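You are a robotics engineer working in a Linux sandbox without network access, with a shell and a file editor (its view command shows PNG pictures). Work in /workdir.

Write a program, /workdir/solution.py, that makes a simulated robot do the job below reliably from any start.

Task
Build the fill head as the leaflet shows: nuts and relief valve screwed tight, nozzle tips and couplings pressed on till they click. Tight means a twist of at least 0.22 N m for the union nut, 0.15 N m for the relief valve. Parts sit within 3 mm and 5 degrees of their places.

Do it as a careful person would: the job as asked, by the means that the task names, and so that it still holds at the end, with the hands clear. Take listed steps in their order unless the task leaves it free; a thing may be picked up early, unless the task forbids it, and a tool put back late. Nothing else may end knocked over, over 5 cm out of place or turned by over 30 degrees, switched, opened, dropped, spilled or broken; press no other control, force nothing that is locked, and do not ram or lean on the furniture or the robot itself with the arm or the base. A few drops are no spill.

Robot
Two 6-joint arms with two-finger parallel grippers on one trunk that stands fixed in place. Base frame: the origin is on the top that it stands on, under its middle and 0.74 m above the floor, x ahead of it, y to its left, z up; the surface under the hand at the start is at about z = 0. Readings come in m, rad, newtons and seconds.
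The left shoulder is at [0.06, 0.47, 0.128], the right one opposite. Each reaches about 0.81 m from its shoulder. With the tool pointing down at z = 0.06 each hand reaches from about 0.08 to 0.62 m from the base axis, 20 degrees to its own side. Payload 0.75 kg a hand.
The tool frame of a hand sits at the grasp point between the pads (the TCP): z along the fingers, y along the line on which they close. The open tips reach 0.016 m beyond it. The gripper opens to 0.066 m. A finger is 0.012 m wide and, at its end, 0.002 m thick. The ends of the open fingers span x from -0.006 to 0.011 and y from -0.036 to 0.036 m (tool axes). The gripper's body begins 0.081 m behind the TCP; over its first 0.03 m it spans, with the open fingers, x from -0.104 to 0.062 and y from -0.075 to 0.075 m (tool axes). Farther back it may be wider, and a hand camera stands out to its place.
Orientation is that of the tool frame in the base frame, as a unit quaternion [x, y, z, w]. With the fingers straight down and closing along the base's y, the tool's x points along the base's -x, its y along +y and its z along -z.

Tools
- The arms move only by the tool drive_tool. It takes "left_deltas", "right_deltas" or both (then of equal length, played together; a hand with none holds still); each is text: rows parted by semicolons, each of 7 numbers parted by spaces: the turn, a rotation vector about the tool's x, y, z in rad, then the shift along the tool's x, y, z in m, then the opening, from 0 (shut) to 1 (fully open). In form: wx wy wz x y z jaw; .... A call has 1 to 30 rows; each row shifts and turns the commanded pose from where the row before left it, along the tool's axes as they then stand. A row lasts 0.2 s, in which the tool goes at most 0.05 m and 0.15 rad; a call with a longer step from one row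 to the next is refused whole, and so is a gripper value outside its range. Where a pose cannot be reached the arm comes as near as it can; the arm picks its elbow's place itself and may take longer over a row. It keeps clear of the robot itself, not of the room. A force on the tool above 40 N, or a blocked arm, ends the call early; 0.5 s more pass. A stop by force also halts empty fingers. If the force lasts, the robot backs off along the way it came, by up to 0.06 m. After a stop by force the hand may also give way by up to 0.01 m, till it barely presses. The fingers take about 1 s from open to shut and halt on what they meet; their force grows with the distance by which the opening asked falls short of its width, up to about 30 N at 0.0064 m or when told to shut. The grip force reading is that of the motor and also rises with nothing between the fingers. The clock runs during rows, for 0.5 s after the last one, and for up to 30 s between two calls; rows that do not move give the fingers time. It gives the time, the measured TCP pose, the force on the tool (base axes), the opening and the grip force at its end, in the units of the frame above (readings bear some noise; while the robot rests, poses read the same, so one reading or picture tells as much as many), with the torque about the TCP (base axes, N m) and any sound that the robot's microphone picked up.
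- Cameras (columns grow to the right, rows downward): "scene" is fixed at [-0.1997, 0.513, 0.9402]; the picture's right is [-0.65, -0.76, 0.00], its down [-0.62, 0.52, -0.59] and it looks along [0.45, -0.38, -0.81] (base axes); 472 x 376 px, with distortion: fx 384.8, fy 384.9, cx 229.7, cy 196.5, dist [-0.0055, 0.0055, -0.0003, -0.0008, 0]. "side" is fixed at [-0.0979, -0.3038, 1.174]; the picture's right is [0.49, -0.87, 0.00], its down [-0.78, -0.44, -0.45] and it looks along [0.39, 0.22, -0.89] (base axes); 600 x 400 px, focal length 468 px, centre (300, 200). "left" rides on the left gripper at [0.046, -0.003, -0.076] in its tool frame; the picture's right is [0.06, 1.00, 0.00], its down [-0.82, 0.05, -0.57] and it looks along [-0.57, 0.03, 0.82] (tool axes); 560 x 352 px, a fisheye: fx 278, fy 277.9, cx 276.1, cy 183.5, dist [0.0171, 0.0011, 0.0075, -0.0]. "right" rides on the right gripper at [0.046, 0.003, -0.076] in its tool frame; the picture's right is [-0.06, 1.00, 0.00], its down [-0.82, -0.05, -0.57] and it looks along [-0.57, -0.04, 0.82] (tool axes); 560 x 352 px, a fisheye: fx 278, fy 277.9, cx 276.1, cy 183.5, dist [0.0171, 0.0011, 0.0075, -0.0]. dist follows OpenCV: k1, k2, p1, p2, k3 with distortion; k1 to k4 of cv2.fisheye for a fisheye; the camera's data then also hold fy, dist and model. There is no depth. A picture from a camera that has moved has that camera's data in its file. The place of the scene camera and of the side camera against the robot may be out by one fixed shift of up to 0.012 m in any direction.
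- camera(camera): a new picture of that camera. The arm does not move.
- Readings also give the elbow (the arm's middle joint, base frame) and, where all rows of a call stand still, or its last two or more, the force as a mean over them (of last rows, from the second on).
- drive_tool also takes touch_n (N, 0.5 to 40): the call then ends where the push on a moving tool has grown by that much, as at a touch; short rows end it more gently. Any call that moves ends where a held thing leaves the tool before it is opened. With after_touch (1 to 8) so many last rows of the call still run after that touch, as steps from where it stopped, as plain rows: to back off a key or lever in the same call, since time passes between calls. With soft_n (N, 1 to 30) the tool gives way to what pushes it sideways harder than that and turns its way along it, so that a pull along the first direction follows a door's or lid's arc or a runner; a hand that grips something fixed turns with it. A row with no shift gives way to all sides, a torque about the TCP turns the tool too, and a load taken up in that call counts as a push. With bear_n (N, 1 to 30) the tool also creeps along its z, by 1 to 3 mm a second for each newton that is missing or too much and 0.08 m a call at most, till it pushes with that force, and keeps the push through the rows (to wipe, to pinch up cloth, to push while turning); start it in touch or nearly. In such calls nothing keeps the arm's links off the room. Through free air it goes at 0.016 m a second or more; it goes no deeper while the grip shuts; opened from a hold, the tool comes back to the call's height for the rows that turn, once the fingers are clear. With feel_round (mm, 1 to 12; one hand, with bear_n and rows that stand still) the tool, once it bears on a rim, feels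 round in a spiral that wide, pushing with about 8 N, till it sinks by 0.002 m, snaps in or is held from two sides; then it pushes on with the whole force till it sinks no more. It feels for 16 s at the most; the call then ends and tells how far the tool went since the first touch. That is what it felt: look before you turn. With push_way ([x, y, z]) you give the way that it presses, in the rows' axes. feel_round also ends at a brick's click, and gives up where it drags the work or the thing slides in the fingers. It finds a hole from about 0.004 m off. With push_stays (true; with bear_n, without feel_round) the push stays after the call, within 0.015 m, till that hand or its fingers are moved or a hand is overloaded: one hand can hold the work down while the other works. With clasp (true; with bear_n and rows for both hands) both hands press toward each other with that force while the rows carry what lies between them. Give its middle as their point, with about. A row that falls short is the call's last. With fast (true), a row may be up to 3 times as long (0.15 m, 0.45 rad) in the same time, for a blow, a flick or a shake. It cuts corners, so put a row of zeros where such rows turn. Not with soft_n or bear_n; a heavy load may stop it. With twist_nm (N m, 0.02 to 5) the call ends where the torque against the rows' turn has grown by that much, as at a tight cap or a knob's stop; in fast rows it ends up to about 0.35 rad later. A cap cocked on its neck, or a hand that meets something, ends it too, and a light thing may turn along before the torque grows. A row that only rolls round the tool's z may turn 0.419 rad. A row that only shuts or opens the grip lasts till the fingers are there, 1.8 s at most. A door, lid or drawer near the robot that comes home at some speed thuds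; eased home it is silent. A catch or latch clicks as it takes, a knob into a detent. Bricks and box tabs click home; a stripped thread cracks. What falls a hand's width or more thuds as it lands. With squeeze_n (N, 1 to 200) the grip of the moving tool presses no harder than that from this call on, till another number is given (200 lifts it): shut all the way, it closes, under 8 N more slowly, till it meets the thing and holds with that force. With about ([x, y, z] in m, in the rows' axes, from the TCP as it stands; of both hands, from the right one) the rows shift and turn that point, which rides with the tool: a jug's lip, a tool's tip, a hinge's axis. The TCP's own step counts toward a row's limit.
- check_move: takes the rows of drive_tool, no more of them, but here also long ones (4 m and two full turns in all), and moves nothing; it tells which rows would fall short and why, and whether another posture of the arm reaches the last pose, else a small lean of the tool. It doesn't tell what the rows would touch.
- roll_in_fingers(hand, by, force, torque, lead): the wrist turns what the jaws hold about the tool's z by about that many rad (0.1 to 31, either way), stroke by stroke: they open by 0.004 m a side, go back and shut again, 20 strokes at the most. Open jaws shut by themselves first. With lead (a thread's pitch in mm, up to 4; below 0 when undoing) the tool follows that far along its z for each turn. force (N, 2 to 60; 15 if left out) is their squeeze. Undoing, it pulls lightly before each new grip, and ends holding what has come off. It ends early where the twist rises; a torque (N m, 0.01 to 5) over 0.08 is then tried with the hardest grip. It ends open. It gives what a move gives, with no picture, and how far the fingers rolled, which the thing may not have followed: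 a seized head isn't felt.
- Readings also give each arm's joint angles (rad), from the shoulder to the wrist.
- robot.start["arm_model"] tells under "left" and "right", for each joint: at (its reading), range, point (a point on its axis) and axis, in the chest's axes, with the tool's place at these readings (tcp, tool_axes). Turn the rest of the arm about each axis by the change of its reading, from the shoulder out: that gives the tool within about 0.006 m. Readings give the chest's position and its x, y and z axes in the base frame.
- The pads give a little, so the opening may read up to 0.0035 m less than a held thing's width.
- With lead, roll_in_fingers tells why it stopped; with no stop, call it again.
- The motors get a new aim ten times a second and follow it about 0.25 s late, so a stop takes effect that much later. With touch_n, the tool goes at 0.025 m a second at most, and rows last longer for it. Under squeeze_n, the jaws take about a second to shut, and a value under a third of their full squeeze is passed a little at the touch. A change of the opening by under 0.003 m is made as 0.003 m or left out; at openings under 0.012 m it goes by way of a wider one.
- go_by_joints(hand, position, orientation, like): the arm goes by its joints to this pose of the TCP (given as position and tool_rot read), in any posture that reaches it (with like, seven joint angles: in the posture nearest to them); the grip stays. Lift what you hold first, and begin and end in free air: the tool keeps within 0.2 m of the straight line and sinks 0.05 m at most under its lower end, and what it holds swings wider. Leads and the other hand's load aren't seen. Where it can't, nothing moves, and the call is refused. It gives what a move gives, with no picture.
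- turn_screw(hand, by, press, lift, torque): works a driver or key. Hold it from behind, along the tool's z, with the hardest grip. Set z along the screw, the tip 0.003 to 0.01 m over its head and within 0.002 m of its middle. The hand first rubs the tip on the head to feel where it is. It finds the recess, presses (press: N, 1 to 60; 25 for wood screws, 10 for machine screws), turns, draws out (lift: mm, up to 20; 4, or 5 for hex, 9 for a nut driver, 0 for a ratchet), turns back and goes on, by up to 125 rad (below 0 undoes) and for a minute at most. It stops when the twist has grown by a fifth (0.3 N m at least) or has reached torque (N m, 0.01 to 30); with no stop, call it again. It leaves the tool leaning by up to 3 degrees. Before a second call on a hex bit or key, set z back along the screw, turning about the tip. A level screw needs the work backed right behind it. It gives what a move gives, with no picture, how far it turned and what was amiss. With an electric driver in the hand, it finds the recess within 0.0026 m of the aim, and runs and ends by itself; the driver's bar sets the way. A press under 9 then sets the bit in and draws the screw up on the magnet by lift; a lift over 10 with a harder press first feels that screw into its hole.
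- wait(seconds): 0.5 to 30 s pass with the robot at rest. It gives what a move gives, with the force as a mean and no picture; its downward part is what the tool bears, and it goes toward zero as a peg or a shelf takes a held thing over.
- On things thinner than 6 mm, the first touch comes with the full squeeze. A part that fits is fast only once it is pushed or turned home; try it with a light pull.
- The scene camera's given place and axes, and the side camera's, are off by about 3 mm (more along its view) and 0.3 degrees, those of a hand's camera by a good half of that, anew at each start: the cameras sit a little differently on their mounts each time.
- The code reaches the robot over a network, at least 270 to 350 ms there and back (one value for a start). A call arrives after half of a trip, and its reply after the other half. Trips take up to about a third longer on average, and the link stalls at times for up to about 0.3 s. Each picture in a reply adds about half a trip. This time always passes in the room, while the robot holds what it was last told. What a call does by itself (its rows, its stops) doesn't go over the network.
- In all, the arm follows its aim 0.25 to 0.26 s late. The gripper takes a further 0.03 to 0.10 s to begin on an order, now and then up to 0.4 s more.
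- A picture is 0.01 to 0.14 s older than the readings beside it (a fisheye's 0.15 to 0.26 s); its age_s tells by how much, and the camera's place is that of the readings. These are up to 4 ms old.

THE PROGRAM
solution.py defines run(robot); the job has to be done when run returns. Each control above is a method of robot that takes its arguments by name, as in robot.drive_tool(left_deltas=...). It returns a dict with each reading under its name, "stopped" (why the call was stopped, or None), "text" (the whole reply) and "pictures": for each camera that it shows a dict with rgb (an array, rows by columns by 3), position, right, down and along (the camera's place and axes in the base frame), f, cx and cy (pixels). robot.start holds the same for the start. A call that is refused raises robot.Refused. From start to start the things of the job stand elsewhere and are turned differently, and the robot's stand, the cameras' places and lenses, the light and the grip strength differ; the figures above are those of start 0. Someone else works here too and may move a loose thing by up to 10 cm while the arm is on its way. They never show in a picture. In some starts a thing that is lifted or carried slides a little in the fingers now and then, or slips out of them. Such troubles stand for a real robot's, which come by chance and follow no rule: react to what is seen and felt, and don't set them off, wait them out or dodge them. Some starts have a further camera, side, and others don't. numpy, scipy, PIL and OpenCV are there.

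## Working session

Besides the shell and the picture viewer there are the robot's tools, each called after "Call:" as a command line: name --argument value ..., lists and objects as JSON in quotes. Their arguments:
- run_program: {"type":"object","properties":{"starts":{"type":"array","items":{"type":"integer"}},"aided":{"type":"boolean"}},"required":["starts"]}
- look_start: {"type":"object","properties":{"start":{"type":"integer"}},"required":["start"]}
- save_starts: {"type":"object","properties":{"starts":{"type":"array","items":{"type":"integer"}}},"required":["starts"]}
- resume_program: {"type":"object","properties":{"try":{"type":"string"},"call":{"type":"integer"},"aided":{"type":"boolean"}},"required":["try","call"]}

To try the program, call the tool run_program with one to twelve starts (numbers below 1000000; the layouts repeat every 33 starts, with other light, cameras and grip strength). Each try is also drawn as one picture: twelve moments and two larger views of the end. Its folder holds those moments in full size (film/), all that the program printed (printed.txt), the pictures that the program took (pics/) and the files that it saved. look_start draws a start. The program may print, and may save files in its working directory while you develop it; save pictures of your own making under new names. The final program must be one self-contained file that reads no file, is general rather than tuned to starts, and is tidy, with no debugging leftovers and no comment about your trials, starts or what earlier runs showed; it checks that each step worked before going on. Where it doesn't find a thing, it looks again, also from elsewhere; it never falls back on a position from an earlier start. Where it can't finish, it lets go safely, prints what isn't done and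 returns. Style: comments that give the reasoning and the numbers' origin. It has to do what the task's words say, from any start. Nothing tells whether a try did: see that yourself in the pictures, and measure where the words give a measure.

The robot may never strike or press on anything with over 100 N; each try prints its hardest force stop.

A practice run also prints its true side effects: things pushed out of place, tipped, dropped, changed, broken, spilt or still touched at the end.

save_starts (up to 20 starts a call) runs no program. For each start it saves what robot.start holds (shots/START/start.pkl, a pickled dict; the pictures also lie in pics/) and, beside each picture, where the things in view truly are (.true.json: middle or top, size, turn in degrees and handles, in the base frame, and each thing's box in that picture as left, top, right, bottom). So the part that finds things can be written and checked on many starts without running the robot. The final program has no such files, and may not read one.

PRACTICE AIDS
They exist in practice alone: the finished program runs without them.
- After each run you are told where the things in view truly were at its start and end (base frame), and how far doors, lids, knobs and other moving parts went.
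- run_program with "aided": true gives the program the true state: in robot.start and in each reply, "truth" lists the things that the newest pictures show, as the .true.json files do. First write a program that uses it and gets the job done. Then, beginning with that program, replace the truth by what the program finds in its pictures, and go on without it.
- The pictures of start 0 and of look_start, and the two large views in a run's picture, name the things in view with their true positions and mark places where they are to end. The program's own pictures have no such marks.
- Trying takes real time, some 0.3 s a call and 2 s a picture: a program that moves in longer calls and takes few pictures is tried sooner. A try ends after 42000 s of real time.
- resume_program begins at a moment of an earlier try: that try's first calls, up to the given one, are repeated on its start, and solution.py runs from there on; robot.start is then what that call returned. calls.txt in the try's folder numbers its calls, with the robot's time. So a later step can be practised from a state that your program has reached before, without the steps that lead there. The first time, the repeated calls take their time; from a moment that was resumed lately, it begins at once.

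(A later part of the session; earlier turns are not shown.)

```bash
cd /workdir; cat src/30_camera.py src/35_plan.py
```

```text
# --------------------------------------------------------------------------
# Hand camera pictures, and fitting a model's edges to them.
# --------------------------------------------------------------------------

# Corners of the finger on the tool's +y side, y counted from the pad at the tip.
FINGER = MM * np.array([[-1.5, 0, 15.7], [8.7, 0, 15.7], [-24.4, 6.2, -48.6], [17.7, 22.4, -30.3],
                        [-1.5, 2, 15.7], [8.7, 2, 15.7], [-19, 23, -30], [17.7, 4.5, -30.3],
                        [-27, 28, -49], [29, 28, -48], [29, 6.2, -48], [-19, 30, -73], [-19, 7, -73],
                        [20, 30, -73], [20, 7, -73]])
FULL_OPENING = 66.1 * MM


def finger_corners(width, side):
    return (FINGER + width / 2 * Y) * [1, side, 1]


def finger_edges(width):
    """The edges near the fingers' ends that the hand camera sees against the room."""
    found = []
    for side in (1, -1):
        far_tip, near_tip, inner, outer = finger_corners(width, side)[:4]
        found += [line_edge(far_tip, (far_tip + inner) / 2, -side * Y, DARK, 2 * MM),
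                  line_edge(far_tip, near_tip, -side * Y, DARK, 1.5 * MM),
                  line_edge(near_tip, 0.3 * near_tip + 0.7 * outer, Z, DARK, 2.5 * MM)]
    return np.vstack(found)


def picture_pose(picture):
    u, _, v = np.linalg.svd(np.array([picture["right"], picture["down"], picture["along"]], float).T)
    return frame(u @ v, picture["position"])


def sample(image, uv):
    flat = uv.astype(np.float32).reshape(len(uv), -1, 2)
    values = cv2.remap(image, flat, None, cv2.INTER_LINEAR, borderMode=cv2.BORDER_REPLICATE)
    return values.reshape(uv.shape[:-1] + image.shape[2:])


class View:
    """One fisheye picture. pose is the camera's in the room, mount its pose in the tool."""

    def __init__(self, picture, pose, mount, width, table_tint):
        self.rgb = picture["rgb"].astype(np.float32)
        self.focal = np.array([picture["f"], picture.get("fy", picture["f"])])
        self.centre = np.array([picture["cx"], picture["cy"]])
        self.bend = np.r_[np.asarray(picture["dist"])[::-1], 1.0]
        self.pose, self.mount, self.table_tint = pose, mount, table_tint
        rows, columns = self.rgb.shape[:2]
        # The lens leaves the corners black, and an edge needs some pixels on both sides.
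        self.lit = np.zeros((rows, columns), np.uint8)
        self.lit[4:-4, 4:-4] = 1
        v, u = np.mgrid[:rows, :columns]
        self.lit[np.hypot(u - columns / 2, v - rows / 2) > 0.53 * columns] = 0
        self.free = self.lit.copy()
        for side in (1, -1):
            self.blank(self.cover([apply(pose @ invert(mount), finger_corners(width, side))]))

    def cover(self, pieces):
        """The pixels that these convex bodies, each given by corners in the room, cover."""
        mask = np.zeros_like(self.lit)
        for corners in pieces:
            if len(corners) < 20:       # the lens bends long edges
                s = np.linspace(0, 0.5, 5)[:, None, None, None]
                corners = (corners[:, None] * s + corners * (1 - s)).reshape(-1, 3)
            cv2.fillConvexPoly(mask, cv2.convexHull(np.round(8 * self.pixels(corners)).astype(np.int32)), 1, shift=3)
        return mask

    def blank(self, mask, margin=2):
        self.free[cv2.dilate(mask, np.ones((2 * margin + 1,) * 2, np.uint8)) > 0] = 0

    def tint(self):
        """How much greener than red, and than blue, each pixel is, whatever its brightness."""
        level = np.log(cv2.GaussianBlur(self.rgb, (0, 0), 0.7) + 8)
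        return level[..., 1:2] - level[..., ::2]

    def foreign(self):
        """0 where a pixel has the table's green, 1 where it is grey or of another colour."""
        return np.clip(((self.table_tint - self.tint()) / [0.2, 0.3]).max(-1), 0, 1)

    def project(self, points):
        r = np.hypot(points[..., 0], points[..., 1]) + 1e-12
        theta = np.minimum(np.arctan2(r, points[..., 2]), 1.7)
        return points[..., :2] * (theta * np.polyval(self.bend, theta ** 2) / r)[..., None] * self.focal + self.centre

    def pixels(self, points):
        """Where points of the room show in the picture."""
        return self.project(apply(invert(self.pose), points))

    def rays(self, uv):
        """The directions in the room in which these pixels look."""
        xy = (np.asarray(uv, float) - self.centre) / self.focal
        theta = bent = norm(xy)
        for _ in range(5):
            theta = bent / np.polyval(self.bend, theta ** 2)
        rays = np.concatenate([unit(xy) * np.sin(theta)[..., None], np.cos(theta)[..., None]], -1)
        return rays @ self.pose[:3, :3].T

    def at_height(self, uv, z):
        rays = self.rays(uv)
        return self.pose[:3, 3] + rays * ((z - self.pose[2, 3]) / np.minimum(rays[..., 2:], -1e-3))

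    def shows(self, uv, mask=None):
        mask = self.free if mask is None else mask
        u, v = np.moveaxis(np.clip(np.round(uv), 0, np.array(mask.shape[::-1]) - 1).astype(int), -1, 0)
        return mask[v, u] > 0


class Fit:
    """The pose of a model that best explains the picture, given a guess and its spread.

    guess is the model's pose in the camera, covariance that of a twist in the model's axes,
    and edges_from(eye) lists the edges to be seen from a point given in those axes.
    """

    NOISE = 3.0      # grey levels a pixel: a weaker step may be the grain of the picture

    def __init__(self, view, guess, covariance, edges_from, mask=None):
        self.view, self.guess, self.edges_from, self.mask = view, guess, edges_from, mask
        self.prior = np.linalg.inv(covariance)
        self.twist, self.covariance, self.pose = np.zeros(6), covariance, guess
        self.matched, self.share, self.quality, self.merit = 0, 0.0, 0.0, -np.inf
        edges, uv, normals, slopes = self.in_view(guess)
        if len(edges) < 8:
            return
        doubt = np.sqrt(np.percentile(np.einsum("ni,ij,nj->n", slopes, covariance, slopes), 80))
        if doubt < 1.5:
            self.refine(np.zeros(6), (4, 3, 2))
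            return
        for start in self.starts(edges, normals, covariance, doubt):
            self.refine(start, (np.clip(doubt, 4, 12), np.clip(doubt / 2, 3, 6), 3, 2, 2))

    def in_view(self, pose):
        """The visible edge samples, their pixels and normals, and how a twist moves them."""
        edges = self.edges_from(invert(pose)[:3, 3])
        uv = self.view.project(apply(pose, edges[:, :3]))
        seen = self.view.shows(uv, self.mask)
        edges, uv = edges[seen], uv[seen]
        points = edges[:, :3]
        flow = (self.view.project(apply(pose, points[:, None] + 1e-5 * np.eye(3))) - uv[:, None]) / 1e-5
        normals = unit(np.einsum("ni,nij->nj", edges[:, 3:6], flow))[:, ::-1] * [1, -1]
        shift = np.einsum("nij,nj->ni", flow, normals)
        side = np.where((shift * edges[:, 6:9]).sum(1, keepdims=True) < 0, -1, 1)
        return edges, uv, normals * side, np.c_[np.cross(points, shift), shift] * side

    @staticmethod
    def strength(change, colour):
        """How strongly a change of colour (inner minus outer side) is of the wanted kind."""
        return np.where(colour.any(-1), (change * colour).sum(-1), np.maximum(norm(change) / 1.7, change @ NOT_GREEN))

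    def starts(self, edges, normals, covariance, doubt, tries=1500):
        """The few best of many poses drawn from the spread, judged on a blurred picture."""
        blur = float(np.clip(doubt / 4, 1, 5))
        image = cv2.GaussianBlur(self.view.rgb, (0, 0), blur)
        every = slice(None, None, max(1, len(edges) // 70))
        edges, normals = edges[every], normals[every]
        twists = np.random.default_rng(0).normal(0, 1.2, (tries, 6)) @ np.linalg.cholesky(covariance).T
        turns = Rotation.from_rotvec(twists[:, :3]).as_matrix()
        uv = self.view.project(apply(self.guess, edges[:, :3] @ turns.transpose(0, 2, 1) + twists[:, None, 3:]))
        step = self.strength(sample(image, uv - blur * normals) - sample(image, uv + blur * normals), edges[:, 9:])
        score = np.where(self.view.shows(uv, self.mask), np.tanh(step / 25), 0.2).sum(1)
        return [np.zeros(6)] + list(twists[np.argsort(-score)[:4]])

    def search(self, uv, normals, colour, reach):
        """The offset along each normal of the best edge within reach, and its strength."""
        s = np.arange(-round(reach) - 1, round(reach) + 1.1, 0.5)
        line = uv[:, None] + normals[:, None] * s[:, None]
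        across = normals[:, None, ::-1] * [1, -1]
        values = sum(sample(self.view.rgb, line + k * across) for k in (-1, 0, 1)) / 3
        change = cv2.GaussianBlur(values[:, :-2] - values[:, 2:], (5, 1), 1.0)
        step, s, k = self.strength(change, colour[:, None]), s[1:-1], np.arange(len(uv))
        peak = (step[:, 1:-1] >= step[:, :-2]) & (step[:, 1:-1] > step[:, 2:])
        merit = np.sqrt(np.maximum(step[:, 1:-1], 0)) * peak * np.exp(-0.5 * (s[1:-1] / reach) ** 2)
        i = merit.argmax(1) + 1
        before, top, after = step[k, i - 1], step[k, i], step[k, i + 1]
        fine = np.clip(0.5 * (before - after) / np.minimum(before - 2 * top + after, -1e-6), -1, 1)
        return s[i] + 0.5 * fine, top * peak[k, i - 1]

    def refine(self, twist, reaches):
        pose = self.guess @ from_twist(twist)
        for reach in reaches:
            edges, uv, normals, slopes = self.in_view(pose)
            if len(edges) < 8:
                return
            offset, step = self.search(uv, normals, edges[:, 9:], reach)
            # Samples scatter by 0.3 pixel, and neighbours share their errors.
            trust = np.clip(step / self.NOISE - 1, 0, 1) / (0.3 ** 2 * (1 + len(edges) / 25))
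            move = np.zeros(6)
            for softness in np.geomspace(reach, max(0.9, reach / 4), 5):
                weight = trust / (1 + ((offset - slopes @ move) / softness) ** 2) ** 2
                information = slopes.T @ (slopes * weight[:, None]) + self.prior
                move = np.linalg.solve(information, slopes.T @ (weight * offset) - self.prior @ twist)
            pose = pose @ from_twist(move)
            twist = to_twist(invert(self.guess) @ pose)
        miss = offset - slopes @ move
        quality = np.tanh(step / (3 * self.NOISE)) * np.exp(-0.5 * (miss / 0.7) ** 2)
        merit = (quality - 0.25).sum() - 0.5 * twist @ self.prior @ twist
        if merit > self.merit:
            good = (abs(miss) < 1) & (step > 1.5 * self.NOISE)
            self.merit, self.matched, self.share, self.quality = merit, good.sum(), good.mean(), quality.mean()
            self.twist, self.pose, self.covariance = twist, pose, np.linalg.inv(information)
            self.samples = np.c_[uv + normals * offset[:, None], good]

    def surprise(self):
        """How many standard deviations the pose found lies from the guess."""
        return np.sqrt(self.twist @ self.prior @ self.twist)


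# --------------------------------------------------------------------------
# Finding things: the pictures are laid over each other in a plan of the table.
# --------------------------------------------------------------------------

class Plan:
    """The table from above, at the height of the parts' middles, averaged over the views."""

    STEP, HEIGHT = 2 * MM, 14 * MM

    def __init__(self, views, known, low=(-0.08, -0.74), high=(0.72, 0.64)):
        self.low = np.array(low)
        x, y = np.meshgrid(*(np.arange(a, b, self.STEP) for a, b in zip(low, high)), indexing="ij")
        self.points = np.stack([x, y, 0 * x + self.HEIGHT], -1)
        total = np.zeros(x.shape + (5,))
        for view in views:
            hidden = view.cover([piece for body in known for piece in body.pieces()])
            uv = view.pixels(self.points)
            # Views from straight above have the least parallax.
            weight = unit(view.pose[:3, 3] - self.points)[..., 2] ** 6 * view.shows(uv, view.free > hidden)
            layers = np.dstack([view.rgb, view.foreign(), np.ones(hidden.shape)]).astype(np.float32)
            total += weight[..., None] * np.dstack([sample(layers[..., :4], uv), np.ones(x.shape)])
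        self.seen = total[..., 4] > 0.03
        mean = total / (total[..., 4:] + 1e-6)
        self.rgb, foreign = mean[..., :3], mean[..., 3]
        # Glare pales the table; what is not table stands out from that.
        glare = cv2.medianBlur(np.uint8(255 * np.minimum(foreign, 0.6) * self.seen), 51) / 255
        self.taken = self.seen & (foreign > 0.55 + 0.4 * glare)

    def blobs(self):
        """The masks of the things that the plan shows."""
        mask = cv2.morphologyEx(np.uint8(self.taken), cv2.MORPH_OPEN, np.ones((2, 2)), anchor=(0, 0))
        count, labels = cv2.connectedComponents(np.uint8(binary_fill_holes(self.taken & binary_dilation(mask))), None, 4)
        return [blob for k in range(1, count) if (blob := labels == k).sum() * self.STEP ** 2 > 130 * MM ** 2]

    def rectangle(self, blob):
        """The pose (x along its length) and the sides of the least rectangle round a blob."""
        corners = cv2.boxPoints(cv2.minAreaRect(np.float32(self.points[blob][:, :2])))
        short, long = sorted(corners[[1, 3]] - corners[0], key=norm)
        return frame(rot_z(heading(long)), np.r_[corners.mean(0), 0]), norm(long), norm(short)

    def hue(self, blob):
        """The name of a blob's colour, and its brightness against the table round it."""
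        table = np.median(self.rgb[binary_dilation(blob, iterations=12) & self.seen & ~self.taken], 0)
        colour = np.median(self.rgb[binary_erosion(blob)], 0)
        red, _, blue = np.log((colour + 8) / (colour[1] + 8)) - np.log((table + 8) / (table[1] + 8)) - [0.23, 0, 0.13]
        name = "blue" if blue - red > 0.45 else "grey" if red - blue < 0.45 else "brass" if red < -0.55 * blue else "orange"
        return name, colour.sum() / table.sum()

    def apart(self, blob):
        """Whether bare table is seen round most of a blob."""
        ring = binary_dilation(np.pad(blob, 4), iterations=4) & ~binary_dilation(np.pad(blob, 4))
        return np.pad(self.seen & ~self.taken, 4)[ring].mean() > 0.5

    def guesses(self, blob, kind):
        """The resting poses of this kind of part, with how well each one's outline matches the blob."""
        points = self.points[blob][:, :2]
        centre = points.mean(0)
        cells = tuple(np.clip(np.round((points - centre) / self.STEP).astype(int) + 40, 0, 80).T)
        for rest in kind.rests:
            for yaw in np.arange(0, 6.28, np.pi / 12) if np.sin(rest) > 0.1 else [0]:
                template, offset = silhouette(kind, rest, yaw)
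                shared = template[cells].sum()
                yield shared / (template.sum() + len(points) - shared), kind.resting(rest, yaw, centre - offset)


@lru_cache(None)
def silhouette(kind, rest, yaw):
    """A part from above in the plan's cells, centred, and its centre's offset from the part's middle."""
    def draw(middle):
        fine = np.zeros((324, 324), np.float32)
        for piece in Body(kind, kind.resting(rest, yaw, middle)).pieces():
            cv2.fillConvexPoly(fine, cv2.convexHull(np.int32(np.round(piece[:, 1::-1] * 4 / Plan.STEP + 161.5))), 1)
        return fine
    offset = (np.argwhere(draw(np.zeros(2))).mean(0) - 161.5) * Plan.STEP / 4
    return cv2.resize(draw(-offset), (81, 81), interpolation=cv2.INTER_AREA), offset


def resting_spread(pose, middle, shift, yaw, height=0.7 * MM, lean=0.01):
    """The spread of a thing's pose on the table, for twists in its own axes."""
    carry = carry_over(invert(pose) @ frame(at=middle))
    return carry @ spread(lean, lean, yaw, shift, shift, height) @ carry.T


def refine(body, middle, edges_from, views, others, shift, yaw):
    """Fit a body on the table in one view after the other. Gives the share of its edges found."""
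    matched = samples = 0
    for view in views:
        near = [b for b in others if b is not body and b.distance(middle[None])[0] < 0.12]
        fit = Fit(view, invert(view.pose) @ body.pose, resting_spread(body.pose, middle, shift, yaw),
                  unhidden(edges_from, body.pose, near))
        if fit.matched >= 10:
            matched, samples = matched + fit.quality * fit.matched / fit.share, samples + fit.matched / fit.share
            if fit.share > 0.5:
                body.pose, shift, yaw = view.pose @ fit.pose, min(shift, 1.5 * MM), min(yaw, 0.06)
    return matched / (samples + 5)


def best_views(views, point, count):
    """The views that show this point from nearest and most steeply, the best one last."""
    def worth(view):
        sight = view.pose[:3, 3] - point
        ring = circle_edge(point, 20 * MM, ANY, 8)[:, :3]
        return view.shows(view.pixels(ring)).mean() ** 3 * unit(sight)[2] ** 2 / norm(sight)
    return sorted(views, key=worth)[-count:]


def identify(plan, blob, kinds, views, others):
    """The part, in the resting pose, whose edges the views show most clearly at a blob; or None."""
    hue, shade = plan.hue(blob)
    guesses = sorted(((match, kind, pose) for kind in kinds if kind.hue == hue for match, pose in plan.guesses(blob, kind)),
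                     key=lambda guess: -guess[0])
    best, tried = None, []
    for match, kind, pose in guesses:
        if match < max(0.4, guesses[0][0] - 0.15) or len(tried) == 5:
            break
        if any(kind is other.shape and pose[:3, 2] @ other.pose[:3, 2] > 0.92 for other in tried):
            continue
        part = Part(kind, pose, shade=shade)
        tried.append(part)
        part.clarity = refine(part, part.middle(), kind.edges, best_views(views, part.middle(), 2), others, 2.5 * MM, 0.15)
        if part.clarity > (best.clarity if best else 0.3):
            best = part
    return best
```

```bash
cd /workdir; cat src/40_arm.py src/45_space.py
```

```text
# --------------------------------------------------------------------------
# The arms. Joints: waist, shoulder, elbow, forearm roll, wrist pitch, tool roll.
# --------------------------------------------------------------------------

# Link lengths from robot.start["arm_model"].
UPPER_ARM, FOREARM, HAND = np.array([0.05955, 0, 0.3]), 0.3, 0.1997
# Inside the joints' ranges, and away from the stretched elbow and the straight wrist.
LOWEST = np.array([-2.95, -1.65, 0.37, -2.85, 0.25, -2.9])
HIGHEST = np.array([2.95, 1.21, 3.0, 2.85, 2.17, 2.9])
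# N m / rad, from the readings of force against the joints' deflections.
STIFFNESS = np.array([43, 265, 227, 10.4, 37, 10.4])
POINTING_DOWN = np.diag([-1.0, 1, -1])


class Trouble(Exception):
    """A step has not worked out; the text says how."""


def tool_turn(azimuth, tilt):
    """Fingers down, then raised by tilt towards the azimuth; the fisheye is then underneath."""
    return rot_z(azimuth) @ rot_y(-tilt) @ POINTING_DOWN


class Arm:
    """One arm: where its tool truly is, and how to get it to a pose in spite of friction.

    The readings differ from the truth by degrees. A Kalman filter, fed by pictures of the
    manifold, learns the reasons: joint offsets, sag under gravity, play in the forearm, the
    base's place and the camera's mount. A last part holds only near the latest picture.
    """

    OFFSETS, SAG, PLAY, BASE, MOUNT, LOCAL = (slice(0, 6), slice(6, 10), 10, slice(11, 14),
                                              slice(14, 20), slice(20, 26))
    LOCAL_SPREAD = spread(1e-3, 1.5e-3, 2e-3, 5e-3, 4e-3, 3e-3)

    def __init__(self, robot, side):
        self.robot, self.side = robot, side
        self.sign = 1 if side == "left" else -1
        self.shoulder = np.add(robot.start["arm_model"][side]["point"][1], robot.start["chest position"])
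        self.read(robot.start)
        self.given_mount = invert(self.forward(self.q)) @ picture_pose(robot.start["pictures"][side])
        self.state = np.zeros(26)
        self.covariance = spread(0.02, 0.02, 0.025, 0.05, 0.05, 0.05, 1.5e-3, 3e-3, 0.01, 0.01, 0.01,
                                 0.008, 0.008, 0.005, *[0.003] * 3, *[0.002] * 3, *[0] * 6)
        self.covariance[self.LOCAL, self.LOCAL] = self.LOCAL_SPREAD
        self.last_look = self.q
        self.command, self.aim, self.direction = self.q, self.q, np.zeros(6)
        self.jaw = self.jaw_sent = 1.0
        self.held, self.table_tint = None, None

    # ---- kinematics

    def links(self, q):
        """The frames of upper arm, forearm, forearm's end and tool."""
        upper = frame(rot_z(q[0]) @ rot_y(q[1]), self.shoulder)
        fore = upper @ frame(rot_y(q[2]), UPPER_ARM)
        wrist = fore @ frame(rot_z(q[3]), FOREARM * Z)
        pitch = rot_y(q[4])
        return upper, fore, wrist, wrist @ frame(pitch @ rot_z(q[5]), HAND * pitch[:, 2])

    def forward(self, q):
        return self.links(q)[3]

    def inverse(self, T):
        """The joints for a pose, with the wrist pitched down; None if it is out of reach."""
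        wrist = T[:3, 3] - HAND * T[:3, 2] - self.shoulder
        upper, slant = norm(UPPER_ARM), np.arctan2(UPPER_ARM[0], UPPER_ARM[2])
        cosine = (wrist @ wrist - upper ** 2 - FOREARM ** 2) / (2 * upper * FOREARM)
        if abs(cosine) > 1:
            return None
        bend, waist = np.arccos(cosine), heading(wrist)
        lean = np.arctan2(norm(wrist[:2]), wrist[2]) - np.arctan2(FOREARM * np.sin(bend), upper + FOREARM * cosine)
        M = (rot_z(waist) @ rot_y(lean + bend)).T @ T[:3, :3]
        return np.array([waist, lean - slant, bend + slant, np.arctan2(M[1, 2], M[0, 2]),
                         np.arccos(np.clip(M[2, 2], -1, 1)), np.arctan2(M[2, 1], -M[2, 0])])

    def gravity(self, q):
        """The torque of the arm's own weight on each joint; the masses (kg) are estimates."""
        upper, fore, wrist, tool = self.links(q)
        hand = 0.8 * (apply(tool, [-0.01, 0, -0.1]) - wrist[:3, 3])
        from_elbow = hand + 0.8 * FOREARM * fore[:3, 2] + 0.73 * 0.187 * fore[:3, 2]
        from_shoulder = from_elbow + upper[:3, :3] @ (1.53 * UPPER_ARM + 0.79 * 0.207 * Z)
        moments = np.array([from_shoulder, from_elbow, hand, hand])
        axes = np.array([upper[:3, 1], upper[:3, 1], fore[:3, 2], wrist[:3, 1]])
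        return np.r_[0, 9.81 * (moments[:, 0] * axes[:, 1] - moments[:, 1] * axes[:, 0]), 0]

    # ---- the true pose

    def nearness(self, q):
        return np.exp(-norm(q - self.last_look) / 0.8)

    def error(self, q, state, torque):
        """True joints minus read ones."""
        error = state[self.OFFSETS] + state[self.LOCAL] * self.nearness(q) + np.r_[0, state[self.SAG], 0] * torque
        error[3] += state[self.PLAY] * np.tanh(torque[3] / 0.05)
        return error

    def tool(self, q=None):
        q = self.q if q is None else q
        return shifted(self.forward(q + self.error(q, self.state, self.gravity(q))), self.state[self.BASE])

    def mount(self):
        return self.given_mount @ from_twist(self.state[self.MOUNT])

    def joints_for(self, T, exact=True):
        """The readings at which the tool truly has this pose; None outside the safe ranges.

        Plans are made without exact, and keep some of the range for later corrections.
        """
        true = self.inverse(shifted(T, -self.state[self.BASE]))
        if true is None:
            return None
        q = true - self.state[self.OFFSETS]
        for _ in range(2 if exact else 0):
            q = true - self.error(q, self.state, self.gravity(q))
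        return q if np.minimum(q - LOWEST, HIGHEST - q).min() > (0 if exact else 0.05) else None

    def look(self):
        """A new picture, with the camera's pose as far as it is known."""
        picture = self.robot.camera(camera=self.side)["pictures"][self.side]
        q = self.inverse(picture_pose(picture) @ invert(self.given_mount))
        if q is not None and abs(q - self.q).max() < 0.05:
            self.q = q
        kept = self.nearness(self.q)
        self.state[self.LOCAL] *= kept
        self.covariance[self.LOCAL] *= kept
        self.covariance[:, self.LOCAL] *= kept
        self.covariance[self.LOCAL, self.LOCAL] += (1 - 0.95 * kept ** 2) * self.LOCAL_SPREAD
        self.last_look = self.q
        return View(picture, self.tool() @ self.mount(), self.mount(), self.width, self.table_tint)

    def sensitivity(self, model):
        """How the state moves a model at this pose in the picture, as a twist in its axes."""
        torque = self.gravity(self.q)

        def camera(state):
            tool = shifted(self.forward(self.q + self.error(self.q, state, torque)), state[self.BASE])
            return tool @ self.given_mount @ from_twist(state[self.MOUNT])

        back = invert(model) @ camera(self.state)
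        return np.array([to_twist(back @ invert(camera(self.state + 1e-5 * e)) @ model) / 1e-5
                         for e in np.eye(len(self.state))]).T

    def learn(self, sensitivity, fit):
        """Take in a fit whose guess and spread came from the state by this sensitivity."""
        gain = self.covariance @ sensitivity.T @ fit.prior
        self.state = self.state + gain @ fit.twist
        self.covariance = self.covariance - gain @ (np.linalg.inv(fit.prior) - fit.covariance) @ gain.T

    def learn_mount(self, view):
        """The open fingers show where the camera sits on the hand."""
        sensitivity = np.zeros((6, len(self.state)))
        sensitivity[:, self.MOUNT] = -carry_over(view.mount)
        covariance = sensitivity @ self.covariance @ sensitivity.T + spread(*[1e-3] * 3, *[0.15 * MM] * 3)
        edges = finger_edges(self.width)
        fit = Fit(view, invert(view.mount), covariance, lambda eye: edges, view.lit)
        if fit.share < 0.7:
            return False
        self.learn(sensitivity, fit)
        view.mount, view.pose = self.mount(), self.tool() @ self.mount()
        return True

    # ---- moving

    def read(self, reply):
        self.reply = reply
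        turn = Rotation.from_quat(reply[self.side + "_tool_rot"]).as_matrix()
        q = self.inverse(frame(turn, reply[self.side + "_position"]))
        self.q = self.joint_readings(reply) if q is None else q
        self.width = reply[self.side + "_gripper_width"]
        self.grip_force = reply[self.side + "_grip_force"]
        self.force = np.array(reply.get(self.side + "_mean force", reply[self.side + "_force"]))

    def joint_signs(self):
        """The left arm counts its waist and its two rolls the other way round."""
        return np.array([-self.sign, 1, 1, -self.sign, 1, -self.sign])

    def joint_readings(self, reply):
        return np.delete(reply[self.side + "_joint angles"], 2) * self.joint_signs()

    def lag(self, q, direction):
        """Command minus reading for joints that arrive in this direction (from measured steps)."""
        torque = self.gravity(q)
        sag = np.array([0, 3, 7.5, 0, 1, 0]) + np.array([0, 2.8, 0, 8, 5, 0]) * torque
        friction = np.array([2.2, 9.5, 7.5, 2.5, 3.3, 2.8]) + np.array([0, 1.35, 0, 0, 0, 0]) * abs(torque)
        return (direction * friction - sag) * 1e-3

    def yielding(self, q, point):
        """How far (rad) the joints give when this point of the tool presses down with one newton."""
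        heights = [apply(self.forward(q + 1e-5 * e), point)[2] for e in np.eye(6)]
        return (apply(self.forward(q), point)[2] - heights) / 1e-5 / STIFFNESS

    def synchronise(self):
        """Make the robot's commanded pose a known one: rows only tell changes."""
        command = self.q + self.lag(self.q, np.zeros(6))
        T = self.forward(command)
        self.read(self.robot.go_by_joints(
            hand=self.side, position=T[:3, 3].tolist(), orientation=Rotation.from_matrix(T[:3, :3]).as_quat().tolist(),
            like=np.insert(command * self.joint_signs(), 2, 0).tolist()))
        self.command, self.aim, self.direction = command, self.q, np.zeros(6)

    def send(self, commands, step=45 * MM, pause=1, **options):
        """Drive the commanded joints through these values, a row going one step at the most."""
        poses, last = [self.forward(self.command)], self.command
        for command in commands:
            count = 1
            while True:
                part = [self.forward(last + (command - last) * (k + 1) / count) for k in range(count)]
                rows = np.array([to_twist(invert(a) @ b) for a, b in zip(poses[-1:] + part, part)])
                excess = max(norm(rows[:, :3]).max() / 0.14, norm(rows[:, 3:]).max() / step,
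                             abs(command - last).max() / count / 0.2)
                if excess <= 1:
                    break
                count = max(count + 1, int(count * excess))
            poses, last = poses + part, command
        # A row that only changes the opening lasts till the fingers are there.
        rows = [np.zeros(6)] * int(self.jaw != self.jaw_sent)
        rows += [to_twist(invert(a) @ b) for a, b in zip(poses, poses[1:])] + [np.zeros(6)] * pause
        self.jaw_sent = self.jaw
        for first in range(0, len(rows), 30):
            text = ";".join(" ".join(f"{v:.7f}" for v in (*row, self.jaw)) for row in rows[first:first + 30])
            self.read(self.robot.drive_tool(**{self.side + "_deltas": text}, **options))
            if self.reply["stopped"]:
                # A stop puts the command where the tool is, but keeps most of what held the arm up.
                self.command = self.q + 0.75 * self.lag(self.q, np.zeros(6))
                self.aim, self.direction = self.q, np.zeros(6)
                self.check_load()
                return False
        self.command = last
        self.check_load()
        return True

    def check_load(self):
        if self.held and self.width < 3 * MM:
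            part, self.held = self.held, None
            part.pose, part.state = self.tool() @ self.grip, "lost"
            raise Trouble("the " + part.shape.name + " has slipped out of the fingers")

    def follow(self, path, free=True, load=0, **options):
        """Bring the readings through these joint values; load is what the joints will give by.

        False if the robot stopped the move.
        """
        commands = []
        for q in path:
            self.direction = np.where(abs(q - self.aim) > 1.2e-3, np.sign(q - self.aim), self.direction)
            self.aim = q
            commands.append(q + self.lag(q, self.direction) + load)
        if not self.send(commands, **options):
            return False
        if free:
            self.trim()
        return True

    def trim(self):
        """Book what a free move has left over as an error in the command, so the next makes up for it.

        The tool's place drifts slowly, so most of its error stays; its turn mostly scatters.
        """
        aimed, reached = self.forward(self.aim), self.forward(self.q)
        standing = self.inverse(frame(aimed[:3, :3], reached[:3, 3]))
        if standing is not None and norm(reached[:3, 3] - aimed[:3, 3]) < 16 * MM:
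            self.command = self.command + 0.7 * (standing - self.aim) + 0.25 * (self.q - standing)

    def miss(self, T, point=(0, 0, 0)):
        """How far a point that rides with the tool is from where this pose would have it."""
        return apply(T, point) - apply(self.tool(), point)

    def home_in(self, T, point=(0, 0, 0), within=0.5 * MM, tries=4):
        """Come down to the pose again until a point of the tool is that near its place, seen from above.

        Every joint backs off and arrives the way it will go on, so that friction acts alike each time.
        """
        for _ in range(tries):
            q, above = self.joints_for(T), self.joints_for(shifted(T, 3 * MM * Z))
            if q is None or above is None or norm(self.miss(T, point) * [1, 1, 0.25]) < within:
                return
            onward = np.where(abs(q - above) > 0.4e-3, np.sign(q - above), np.where(self.direction < 0, -1, 1))
            back = q - onward * np.maximum(abs(q - above), [3e-3, 6e-3, 4e-3, 3e-3, 3e-3, 3e-3])
            self.follow([back, back, q])

    def set_jaw(self, width, **options):
        self.jaw = float(np.clip(width / FULL_OPENING, 0, 1))
        self.send([], **options)


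# --------------------------------------------------------------------------
# Free space.
# --------------------------------------------------------------------------

# Behind the fingers, in tool axes: their rail, the fisheye on its bracket, a second
# camera's housing, and motor with wrist. Last the forearm, in its own axes.
HAND_BODY = [Hull(Box(*ends).corners) for ends in (
    ((-20, -77, -104), (30, 77, -79)), ((-40, -50, -125), (30, 50, -85)), ((30, -12, -110), (62, 12, -72)),
    ((-124, -24, -140), (-30, 24, -92)), ((-36, -42, -230), (42, 42, -100)))]
FOREARM_BODY = Hull(Box((-32, -40, -300), (32, 40, 30)).corners)
POLE = Turned([(60, 0), (60, 45), (40, 45), (40, 600)])
ARM_BASE, BASE_BOX = Turned([(103, 0), (103, 8), (72, 79), (42, 79), (42, 190)]), Box((-195, -52, 0), (-60, 52, 65))
# The other arm, roughly: upper arm, forearm and hand, each in its own axes.
LIMBS = Box((-40, -50, 0), (90, 50, 340)), Box((-40, -50, 0), (40, 50, 300)), Box((-125, -80, -230), (65, 80, 20))


@lru_cache(None)
def hand_hulls(width_mm):
    return [Hull(finger_corners(width_mm * MM, side)) for side in (1, -1)] + HAND_BODY


class Space:
    """Tells how near an arm comes to a set of bodies and to the table."""

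    FAR = 30 * MM

    def __init__(self, bodies, floor=0.0):
        self.points, self.floor = np.vstack([body.skin() for body in bodies]), floor

    def hand_gap(self, tool, width, load=None):
        """load is a hull that rides with the tool. The fingertips may come close to the table."""
        hulls = hand_hulls(round(width / MM)) + ([load] if load else [])
        points = apply(invert(tool), self.points[norm(self.points - apply(tool, -0.08 * Z)) < 0.2])
        heights = [(hull.corners @ tool[2, :3]).min() + tool[2, 3] - self.floor for hull in hulls]
        return min(min(heights[:2]) + 5 * MM, *heights[2:], *(hull.gap(points, self.FAR) for hull in hulls))

    def gap(self, arm, q, width, load=None):
        _, _, wrist, tool = (shifted(T, arm.state[arm.BASE]) for T in arm.links(q + arm.state[arm.OFFSETS]))
        points = self.points[norm(self.points - apply(wrist, -0.13 * Z)) < 0.2]
        return min(self.hand_gap(tool, width, load), FOREARM_BODY.gap(apply(invert(wrist), points), self.FAR))

    def passes(self, arm, path, width, load, margin):
        """Whether the joint path keeps the margin; near its ends, only as much as they have."""
        first, last = (self.gap(arm, q, width, load) - 2 * MM for q in (path[0], path[-1]))
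        for a, b in zip(path, path[1:]):
            count = 1 + int(sweep(b - a) / 0.03)
            for q in np.linspace(a, b, count, endpoint=False)[::-1]:
                needed = min(margin, first + 0.1 * sweep(q - path[0]), last + 0.1 * sweep(q - path[-1]))
                if self.gap(arm, q, width, load) < needed:
                    return False
        return True

    def route(self, arm, goal, width, load=None, margin=20 * MM):
        """Joint values that lead to the goal: straight if that is free, else over the top."""
        start, rng = arm.q, np.random.default_rng(0)
        if self.passes(arm, [start, goal], width, load, margin):
            return [goal]
        lifts = [(0.05, 0), (0.1, 0), (0.1, 0.08), (0.18, 0.03), (0.26, 0.05), (0.26, 0.18)]
        for attempt in range(120):
            up, back = lifts[attempt % len(lifts)]
            vias = [raised(arm, start, up, back), raised(arm, goal, up, back)]
            if attempt >= len(lifts):
                detour = np.mean(vias, 0) + rng.normal(0, 1, 6) * [0.3, 0.25, 0.25, 0.3, 0.3, 0.6]
                vias = [vias[0]] * rng.integers(2) + [np.clip(detour, LOWEST, HIGHEST)] + [vias[1]] * rng.integers(2)
            if self.passes(arm, [start, *vias, goal], width, load, margin * (1 - attempt / 200)):
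                return [*vias, goal]
        raise Trouble("no free way for the " + arm.side + " arm")


def sweep(change):
    """About how far any point of the hand goes for this change of the joints."""
    return norm(change * [0.55, 0.55, 0.4, 0.17, 0.22, 0.13])


def raised(arm, q, up, back):
    """The posture with the wrist higher and drawn back, and the tool turned as little as may be."""
    T = arm.forward(q)
    wrist = T[:3, 3] - HAND * T[:3, 2] - arm.shoulder
    height = min(wrist[2] + up, max(wrist[2], 0.46))
    out = np.clip(norm(wrist[:2]) - back, min(norm(wrist[:2]), 0.25), np.sqrt(0.59 ** 2 - height ** 2))
    lifted = arm.inverse(shifted(T, np.r_[unit(wrist[:2]) * out, height] - wrist))
    return q if lifted is None else np.clip(lifted, LOWEST, HIGHEST)
```

```bash
cd /workdir; cat src/50_cell.py src/55_grasps.py src/58_ways.py
```

```text
# --------------------------------------------------------------------------
# The work cell: what stands where, and looking at it.
# --------------------------------------------------------------------------

# The line of sight (tool axes) through the middle of the picture's part above the fingers.
SIGHT = unit(np.array([-0.3, 0, 0.95]))


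def table_tint(view):
    """The tint of the bare table, which fills most of a picture taken from high up."""
    tint = view.tint()[(view.free > 0) & (view.rgb[..., 1] > 40)]
    tint = tint[tint[:, 1] > -0.1]
    return np.median(tint[tint[:, 0] > np.percentile(tint[:, 0], 90) - 0.1], 0)


class Cell:
    def __init__(self, robot):
        self.robot = robot
        self.arms = [Arm(robot, "left"), Arm(robot, "right")]
        self.manifold = None
        self.plate, self.parts, self.rack, self.seats = [], [], [], leaflet_steps()
        # Until the table has been surveyed, tubes may stand anywhere and the leaflet anywhere behind.
        self.floor = 0.135
        self.leaflet = [Body(Box((0, -550, 0), (10, 550, 270)), frame(at=0.5 * X))]

    def bodies(self, without=()):
        stand = [Body(shape, frame(at=(arm.shoulder + arm.state[arm.BASE]) * [1, 1, 0]))
                 for arm in self.arms for shape in (ARM_BASE, BASE_BOX)]
        return [b for b in [Body(POLE, frame())] + stand + self.plate + self.rack + self.leaflet + self.parts
                if b not in without]

    def other(self, arm):
        return self.arms[arm is self.arms[0]]

    def space(self, arm, without=()):
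        upper, fore, _, tool = self.other(arm).links(self.other(arm).q)
        limbs = [Body(shape, pose) for shape, pose in zip(LIMBS, (upper, fore, tool))]
        return Space(self.bodies([arm.held, *without]) + limbs, self.floor)

    def travel(self, arm, goal):
        load = arm.held and Hull(apply(arm.grip, arm.held.shape.skin))
        path = self.space(arm).route(arm, goal, max(arm.width, arm.jaw * FULL_OPENING), load)
        if not arm.follow(path):
            raise Trouble("stopped on the way: " + arm.reply["stopped"])

    def viewpoint(self, arm, target, azimuth, tilt, distance):
        """The joints at which the hand camera has the target in the free part of its picture."""
        turn = tool_turn(azimuth, tilt)
        return arm.joints_for(frame(turn, target - turn @ (distance * SIGHT + arm.given_mount[:3, 3])), False)

    # ---- the manifold, and the arms' errors

    def find_manifold(self, view):
        """Its place in a plan of the picture: a grey rectangle of its size with table beside it."""
        step = 4 * MM
        x, y = np.meshgrid(np.arange(0.1, 0.48, step), np.arange(-0.45, 0.45, step), indexing="ij")
        uv = view.pixels(np.stack([x, y, 0 * x + PLATE_TOP], -1))
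        grey = sample(view.foreign().astype(np.float32), uv) * (sample(view.rgb, uv)[..., 0] > 55)
        vote = ((2 * grey - 1) * view.shows(uv)).astype(np.float32)
        size = np.round((PLATE.high - PLATE.low)[1::-1] / step).astype(int)
        inner, outer = (cv2.boxFilter(vote, -1, tuple(size + k), normalize=False) for k in (0, 12))
        score = (2 * inner - outer) / size.prod()
        best = np.unravel_index(score.argmax(), score.shape)
        return frame(at=(x[best], y[best], 0)) if score[best] > 0.85 else None

    def landmarks(self, arm):
        """The edges of the manifold and of the tubes that stand in it, as far as nothing hides them."""
        if arm.held:
            arm.held.pose = arm.tool() @ arm.grip
        near = [b for b in self.bodies(self.plate[:6] + self.leaflet) if norm(b.pose[:2, 3] - self.manifold[:2, 3]) < 0.3]
        sources = [unhidden(manifold_edges, self.manifold, near)]
        for seat in self.seats:
            if seat.kind is TUBE and seat.part:
                sources.append(unhidden(lambda eye, at=seat.place: moved_edges(frame(at=at), TUBE.edges(eye - at)[::2]),
                                        self.manifold, [body for body in near if body is not seat.part] + self.plate[:1]))
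        return lambda eye: np.vstack([source(eye) for source in sources])

    def sight_manifold(self, arm, view=None):
        """Take a picture and correct the arm's model by where the manifold shows in it."""
        view = view or arm.look()
        sensitivity = arm.sensitivity(self.manifold)
        covariance = sensitivity @ arm.covariance @ sensitivity.T + spread(*[3e-4] * 3, *[0.1 * MM] * 3)
        fit = Fit(view, invert(view.pose) @ self.manifold, covariance, self.landmarks(arm))
        view.fixed = fit.matched >= 25 and fit.share > 0.6 and fit.surprise() < 5
        if view.fixed:
            arm.learn(sensitivity, fit)
            view.pose, view.mount = arm.tool() @ arm.mount(), arm.mount()
        view.fit = fit
        return view

    def sight_loose(self, arm, part, shift):
        """Find a part near where it is thought to rest. Its known height also corrects the arm's model."""
        view, middle = self.sight_manifold(arm), part.middle()
        sensitivity = arm.sensitivity(part.pose)
        covariance = sensitivity @ arm.covariance @ sensitivity.T + resting_spread(part.pose, middle, shift, 0.1, 0.5 * MM)
        near = [body for body in self.bodies([part]) if body.distance(middle[None])[0] < 0.12]
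        fit = Fit(view, invert(view.pose) @ part.pose, covariance, unhidden(part.shape.edges, part.pose, near))
        if fit.matched < 10 or fit.quality < 0.33:
            raise Trouble("the " + part.shape.name + " is not where it was")
        arm.learn(sensitivity, fit)
        part.pose = arm.tool() @ arm.mount() @ fit.pose

    def place_manifold(self, pose):
        self.manifold = pose
        pieces = [(PLATE, 0 * Z), (BRACKETS, 0 * Z), *((PORT, place) for place in PORT_PLACES),
                  (POST, BEER_PLACE), (STUD, STUD_PLACE), (POST, GAS_PLACE)]
        self.plate = [Body(shape, shifted(pose, place)) for shape, place in pieces]

    def calibrate(self, arm):
        """Look at the manifold from high up in postures that differ as much as they can."""
        rng, space, first = np.random.default_rng(0), self.space(arm), self.manifold is None
        if first:
            # The manifold is put where the first picture has it; the base's place takes up the error.
            arm.covariance[arm.BASE, arm.BASE] += spread(0.03, 0.03, 0)
        postures = []
        while len(postures) < 60:
            target = (0.3 * X if first else self.manifold[:3, 3]) + [0, rng.uniform(-0.05, 0.15) * arm.sign, PLATE_TOP]
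            q = self.viewpoint(arm, target, rng.uniform(-np.pi, np.pi), rng.uniform(-0.7, 0.7), rng.uniform(0.2, 0.34))
            if q is not None and abs(q[5]) < 2.2 and abs(q[3]) < 1.3 and space.gap(arm, q, FULL_OPENING) >= space.FAR:
                postures.append(q)
        postures.sort(key=lambda q: -(arm.forward(q) @ arm.given_mount)[2, 3] + 0.3 * arm.forward(q)[2, 2])
        done, tints, mounted = [], [], False
        while len(done) < 7:
            if len(postures) < 44:
                raise Trouble("the " + arm.side + " hand's camera doesn't make out the manifold")
            q = postures.pop(0)
            self.travel(arm, q)
            view = arm.look()
            mounted = mounted or arm.learn_mount(view)
            tints.append(table_tint(view))
            arm.table_tint = view.table_tint = np.median(tints, 0)
            if self.manifold is None and (pose := self.find_manifold(view)) is not None:
                self.place_manifold(pose)
            if self.manifold is not None and self.sight_manifold(arm, view).fixed:
                done.append(q)
                postures.sort(key=lambda p: -norm((p - np.array(done)) * [2, 1, 1, 1, 1, 0.4]).min())
        # Put the room's origin back where the robot has its own, as well as the arms so far tell.
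        calibrated = [arm] if first else self.arms
        error = np.mean([each.state[each.BASE] for each in calibrated], 0) * [1, 1, 0]
        for each in calibrated:
            each.state[each.BASE] -= error
        self.place_manifold(shifted(self.manifold, -error))

    def park(self, arm):
        q = arm.joints_for(frame(tool_turn(0.5 * arm.sign, 0), (0.3, 0.6 * arm.sign, 0.27)))
        if abs(q - arm.q).max() > 0.1:
            self.travel(arm, q)

    def survey_postures(self, arm):
        """High over the arm's half of the table, with the camera turned all ways."""
        stations = [(0.24, 0.20), (0.38, 0.16), (0.42, 0.36), (0.41, 0.56), (0.28, 0.62), (0.28, 0.40)]
        for k, (x, y) in enumerate(stations):
            at = np.array([x, y * arm.sign, 0.23])
            for roll in (-2.1, 0, 2.1)[::(-1) ** k]:
                for tilt in (-0.15, 0, 0.15):
                    q = arm.joints_for(frame(tool_turn(heading(at - arm.shoulder) + roll, tilt), at))
                    if q is not None:
                        yield q
                        break

    # ---- the loose things

    def survey(self):
        views = []
        for arm in self.arms:
            for q in self.survey_postures(arm):
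                self.travel(arm, q)
                views.append(self.sight_manifold(arm))
            self.park(arm)
        self.take_stock(views)
        self.floor = 0.0

    def take_stock(self, views):
        known = self.bodies(self.parts + self.rack + self.leaflet)
        plan = Plan(views, known)
        for blob in plan.blobs():
            pose, length, width = plan.rectangle(blob)
            if 0.39 < length < 0.48 and 0.5 < pose[0, 3] < 0.8 and width > 0.08:
                turn = rot_z((heading(pose[:3, 1]) + np.pi / 2) % np.pi - np.pi / 2)
                foot = frame(turn, pose[:3, 3] - turn[:, 0] * width / 2)
                self.leaflet = [Body(LEAFLET_FOOT, foot), Body(LEAFLET, foot @ frame(rot_y(LEAFLET_LEAN)))]
            elif not plan.apart(blob):
                continue
            elif abs(length - 0.195) < 0.02 and abs(width - 0.067) < 0.015 and blob.sum() * plan.STEP ** 2 > 0.8 * length * width:
                rack = Body(RACK, pose)
                rack.clarity = refine(rack, pose[:3, 3], lambda eye: block_edges(RACK, eye), best_views(views, pose[:3, 3], 3), known, 3 * MM, 0.03)
                self.rack = [rack]
                self.parts += [Part(TUBE, frame(at=apply(rack.pose, place)), "racked") for place in RACK_PLACES]
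            elif length < 0.13 and (part := identify(plan, blob, KINDS[1:], views, known)):
                self.parts.append(part)
# --------------------------------------------------------------------------
# Choosing grips. The pads always close across a part's axis, so a grip is
# given by the hand's lean from that axis and its spin about it.
# --------------------------------------------------------------------------

LEANS = np.radians([0, 180] + [side * lean for lean in (12, 25, 37, 45, 52, 62, 76, 90, 110, 128, 143, 160)
                               for side in (1, -1)])
SPINS = np.arange(24) * np.pi / 12
# The point (tool axes) that grips: in the pads' middle, 6 mm short of their ends.
PAD = np.array([3.5, 0, 10]) * MM
# Beyond this tilt of the hand its body meets the table or the manifold.
MOST_TILT = 1.1
# A push at a greater lean bends the wrist too much to stay straight.
MOST_PRESSING_LEAN = 0.5
# What a hand must keep from other things at a grip; it is placed to about 1.5 mm.
LEAST_GAP, EASY_GAP = 2.5 * MM, 12 * MM
# What it is worth to save setting a part down once more, against tilt (rad) and tight gaps.
LEG_COST = 3
# The room between each open finger and the part, and what it costs to have less of it.
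SPARES = (5 * MM, 0), (2.5 * MM, 1.5)


def grip_pose(kind, lean):
    """A part's pose in the tool. At lean 0 its top points at the wrist; above 0, to the fisheye's side."""
    turn = rot_y(np.pi - lean)
    return frame(turn, PAD - kind.waist * turn[:, 2])


def strain(q):
    """A cost that grows near the joints' limits and the stretched elbow, where the arm is placed less well."""
    cramped = np.maximum(0.3 - np.minimum(q - LOWEST, HIGHEST - q), 0).sum()
    return 0.3 * abs(q[3]) + 0.1 * abs(q[5]) + 4 * cramped + 2.5 * max(1.1 - q[2], 0)


Hold = namedtuple("Hold", "cost arm grip tool opening")
Leg = namedtuple("Leg", "cost start take goal give")


class Station:
    """A pose at which a part is taken up or set down, by a straight move of rise from above."""

    def __init__(self, arms, space, kind, pose, rise, seat=None):
        self.arms, self.space, self.kind, self.pose, self.rise = arms, space, kind, pose, rise
        self.seat, self.holds = seat, {}

    def hold(self, arm, lean):
        """The best way for this arm to hold the part here at this lean; None if there is none."""
        if (arm, lean) not in self.holds:
            self.holds[arm, lean] = self.search(arm, lean)
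        return self.holds[arm, lean]

    def search(self, arm, lean):
        if self.seat and self.seat.pressed and abs(lean) > MOST_PRESSING_LEAN:
            return None
        options, best, grip, axis = [], None, grip_pose(self.kind, lean), along(self.pose[:3, 2], self.pose[:3, 3])
        # At a lean of 0.47 the fisheye sees a part end on, and can't tell where a long one's foot is.
        blind = (self.kind.length / 0.09) ** 2 * np.exp(-((lean - 0.47) / 0.4) ** 2)
        # The fingers close along a level line: any line will do for a standing part.
        for spin in SPINS if abs(axis[2, 2]) > 0.99 else (0, np.pi):
            tool = axis @ frame(rot_z(spin)) @ invert(grip)
            tilt = np.arccos(-tool[2, 2].clip(-1, 1))
            if tilt < MOST_TILT and (q := arm.joints_for(tool, False)) is not None:
                options += [Hold(strain(q) + tilt + blind + extra, arm, grip, tool, min(self.kind.girth + 2 * spare, FULL_OPENING))
                            for spare, extra in SPARES]
        for option in sorted(options, key=lambda hold: hold.cost):
            if best and option.cost > best.cost:
                break
            gap = self.gap(option)
            cost = option.cost + 3 * max(0, 1 - gap / EASY_GAP)
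            if gap > LEAST_GAP and (not best or cost < best.cost):
                best = option._replace(cost=cost)
        return best

    def gap(self, hold):
        """The least gap that the open hand keeps on its way down to a hold."""
        least = np.inf
        for height in np.linspace(0, self.rise, 2 + int(self.rise / (25 * MM))):
            q = hold.arm.joints_for(shifted(hold.tool, height * Z), False)
            least = min(least, 0 if q is None else self.space.gap(hold.arm, q, hold.opening))
            if least <= LEAST_GAP:
                break
        return least

    def link(self, other):
        """The best leg by which one arm brings the part from here to another station, or None."""
        first, second = sorted((self, other), key=lambda station: -len(station.holds))
        legs = [Leg(self.hold(arm, lean).cost + other.hold(arm, lean).cost, self, self.hold(arm, lean),
                    other, other.hold(arm, lean))
                for arm in self.arms for lean in LEANS if first.hold(arm, lean) and second.hold(arm, lean)]
        return min(legs, key=lambda leg: leg.cost, default=None)


def cheapest(ways):
    return min(ways, key=lambda way: sum(leg.cost + LEG_COST for leg in way), default=None)


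def plan_way(start, goal, stops):
    """The legs that bring a part from start to goal, set down at up to two of the stops between."""
    ways = [[leg] for leg in [start.link(goal)] if leg]
    if ways and ways[0][0].cost < LEG_COST + 2:
        return ways[0]
    firsts, lasts = [], []
    for stop in stops:
        last = stop.link(goal)
        first = start.link(stop) if last or len(firsts) < 12 else None
        firsts, lasts = firsts + [first] * bool(first), lasts + [last] * bool(last)
        if first and last:
            ways.append([first, last])
            if len(ways) > 8:
                break
    if not ways:
        for first, last in product(*(sorted(legs, key=lambda leg: leg.cost)[:8] for legs in (firsts, lasts))):
            if middle := first.goal.link(last.start):
                ways.append([first, middle, last])
    return cheapest(ways)
class Planner(Cell):
    RISE = 40 * MM      # over a loose part: the fingers then clear its neighbours, and it fills the picture

    def seat_pose(self, seat, height=0.0):
        return shifted(self.manifold, seat.place + height * Z)

    def bare_spots(self, part):
        """Places on the table with room for a part and the fingers, spread out, the most useful first."""
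        grid = np.array(list(product(np.arange(0.1, 0.5, 0.02), np.arange(-0.5, 0.5, 0.02), [10 * MM])))
        room = np.min([body.distance(grid) for body in self.bodies([part])], 0) - part.shape.length / 2
        grid, room = grid[room > 25 * MM], room[room > 25 * MM]
        # Both arms reach best in the middle, in front of the manifold.
        worth = np.minimum(room, 60 * MM) * 4 - norm(grid - 0.18 * X)
        spots = []
        for spot in grid[np.argsort(-worth)]:
            if all(norm(spot - other) > 0.05 + 0.12 * abs(spot[1]) for other in spots):
                spots.append(spot)
        return spots

    def stops(self, part, space, seat=None):
        """Stations at which a part may wait: a tube in a free port, anything on the table."""
        kind = part.shape
        if kind is TUBE:
            for other in self.seats:
                if other.kind is TUBE and other is not seat and not other.part:
                    yield self.seat_station(other, space)
        for spot, rest in product(self.bare_spots(part), kind.rests[:2]):
            for yaw in np.arange(12) * 5 * np.pi / 6 if rest else [0]:
                yield Station(self.arms, space, kind, kind.resting(rest, yaw, spot), self.RISE)

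    def seat_station(self, seat, space):
        height = 0 if seat.pressed else seat.rest
        return Station(self.arms, space, seat.kind, self.seat_pose(seat, height), seat.entry - height + 15 * MM, seat)

    def way(self, part, seat):
        space = Space(self.bodies([part]))
        start = Station(self.arms, space, part.shape, part.pose, self.RISE)
        return plan_way(start, self.seat_station(seat, space), self.stops(part, space, seat))
```

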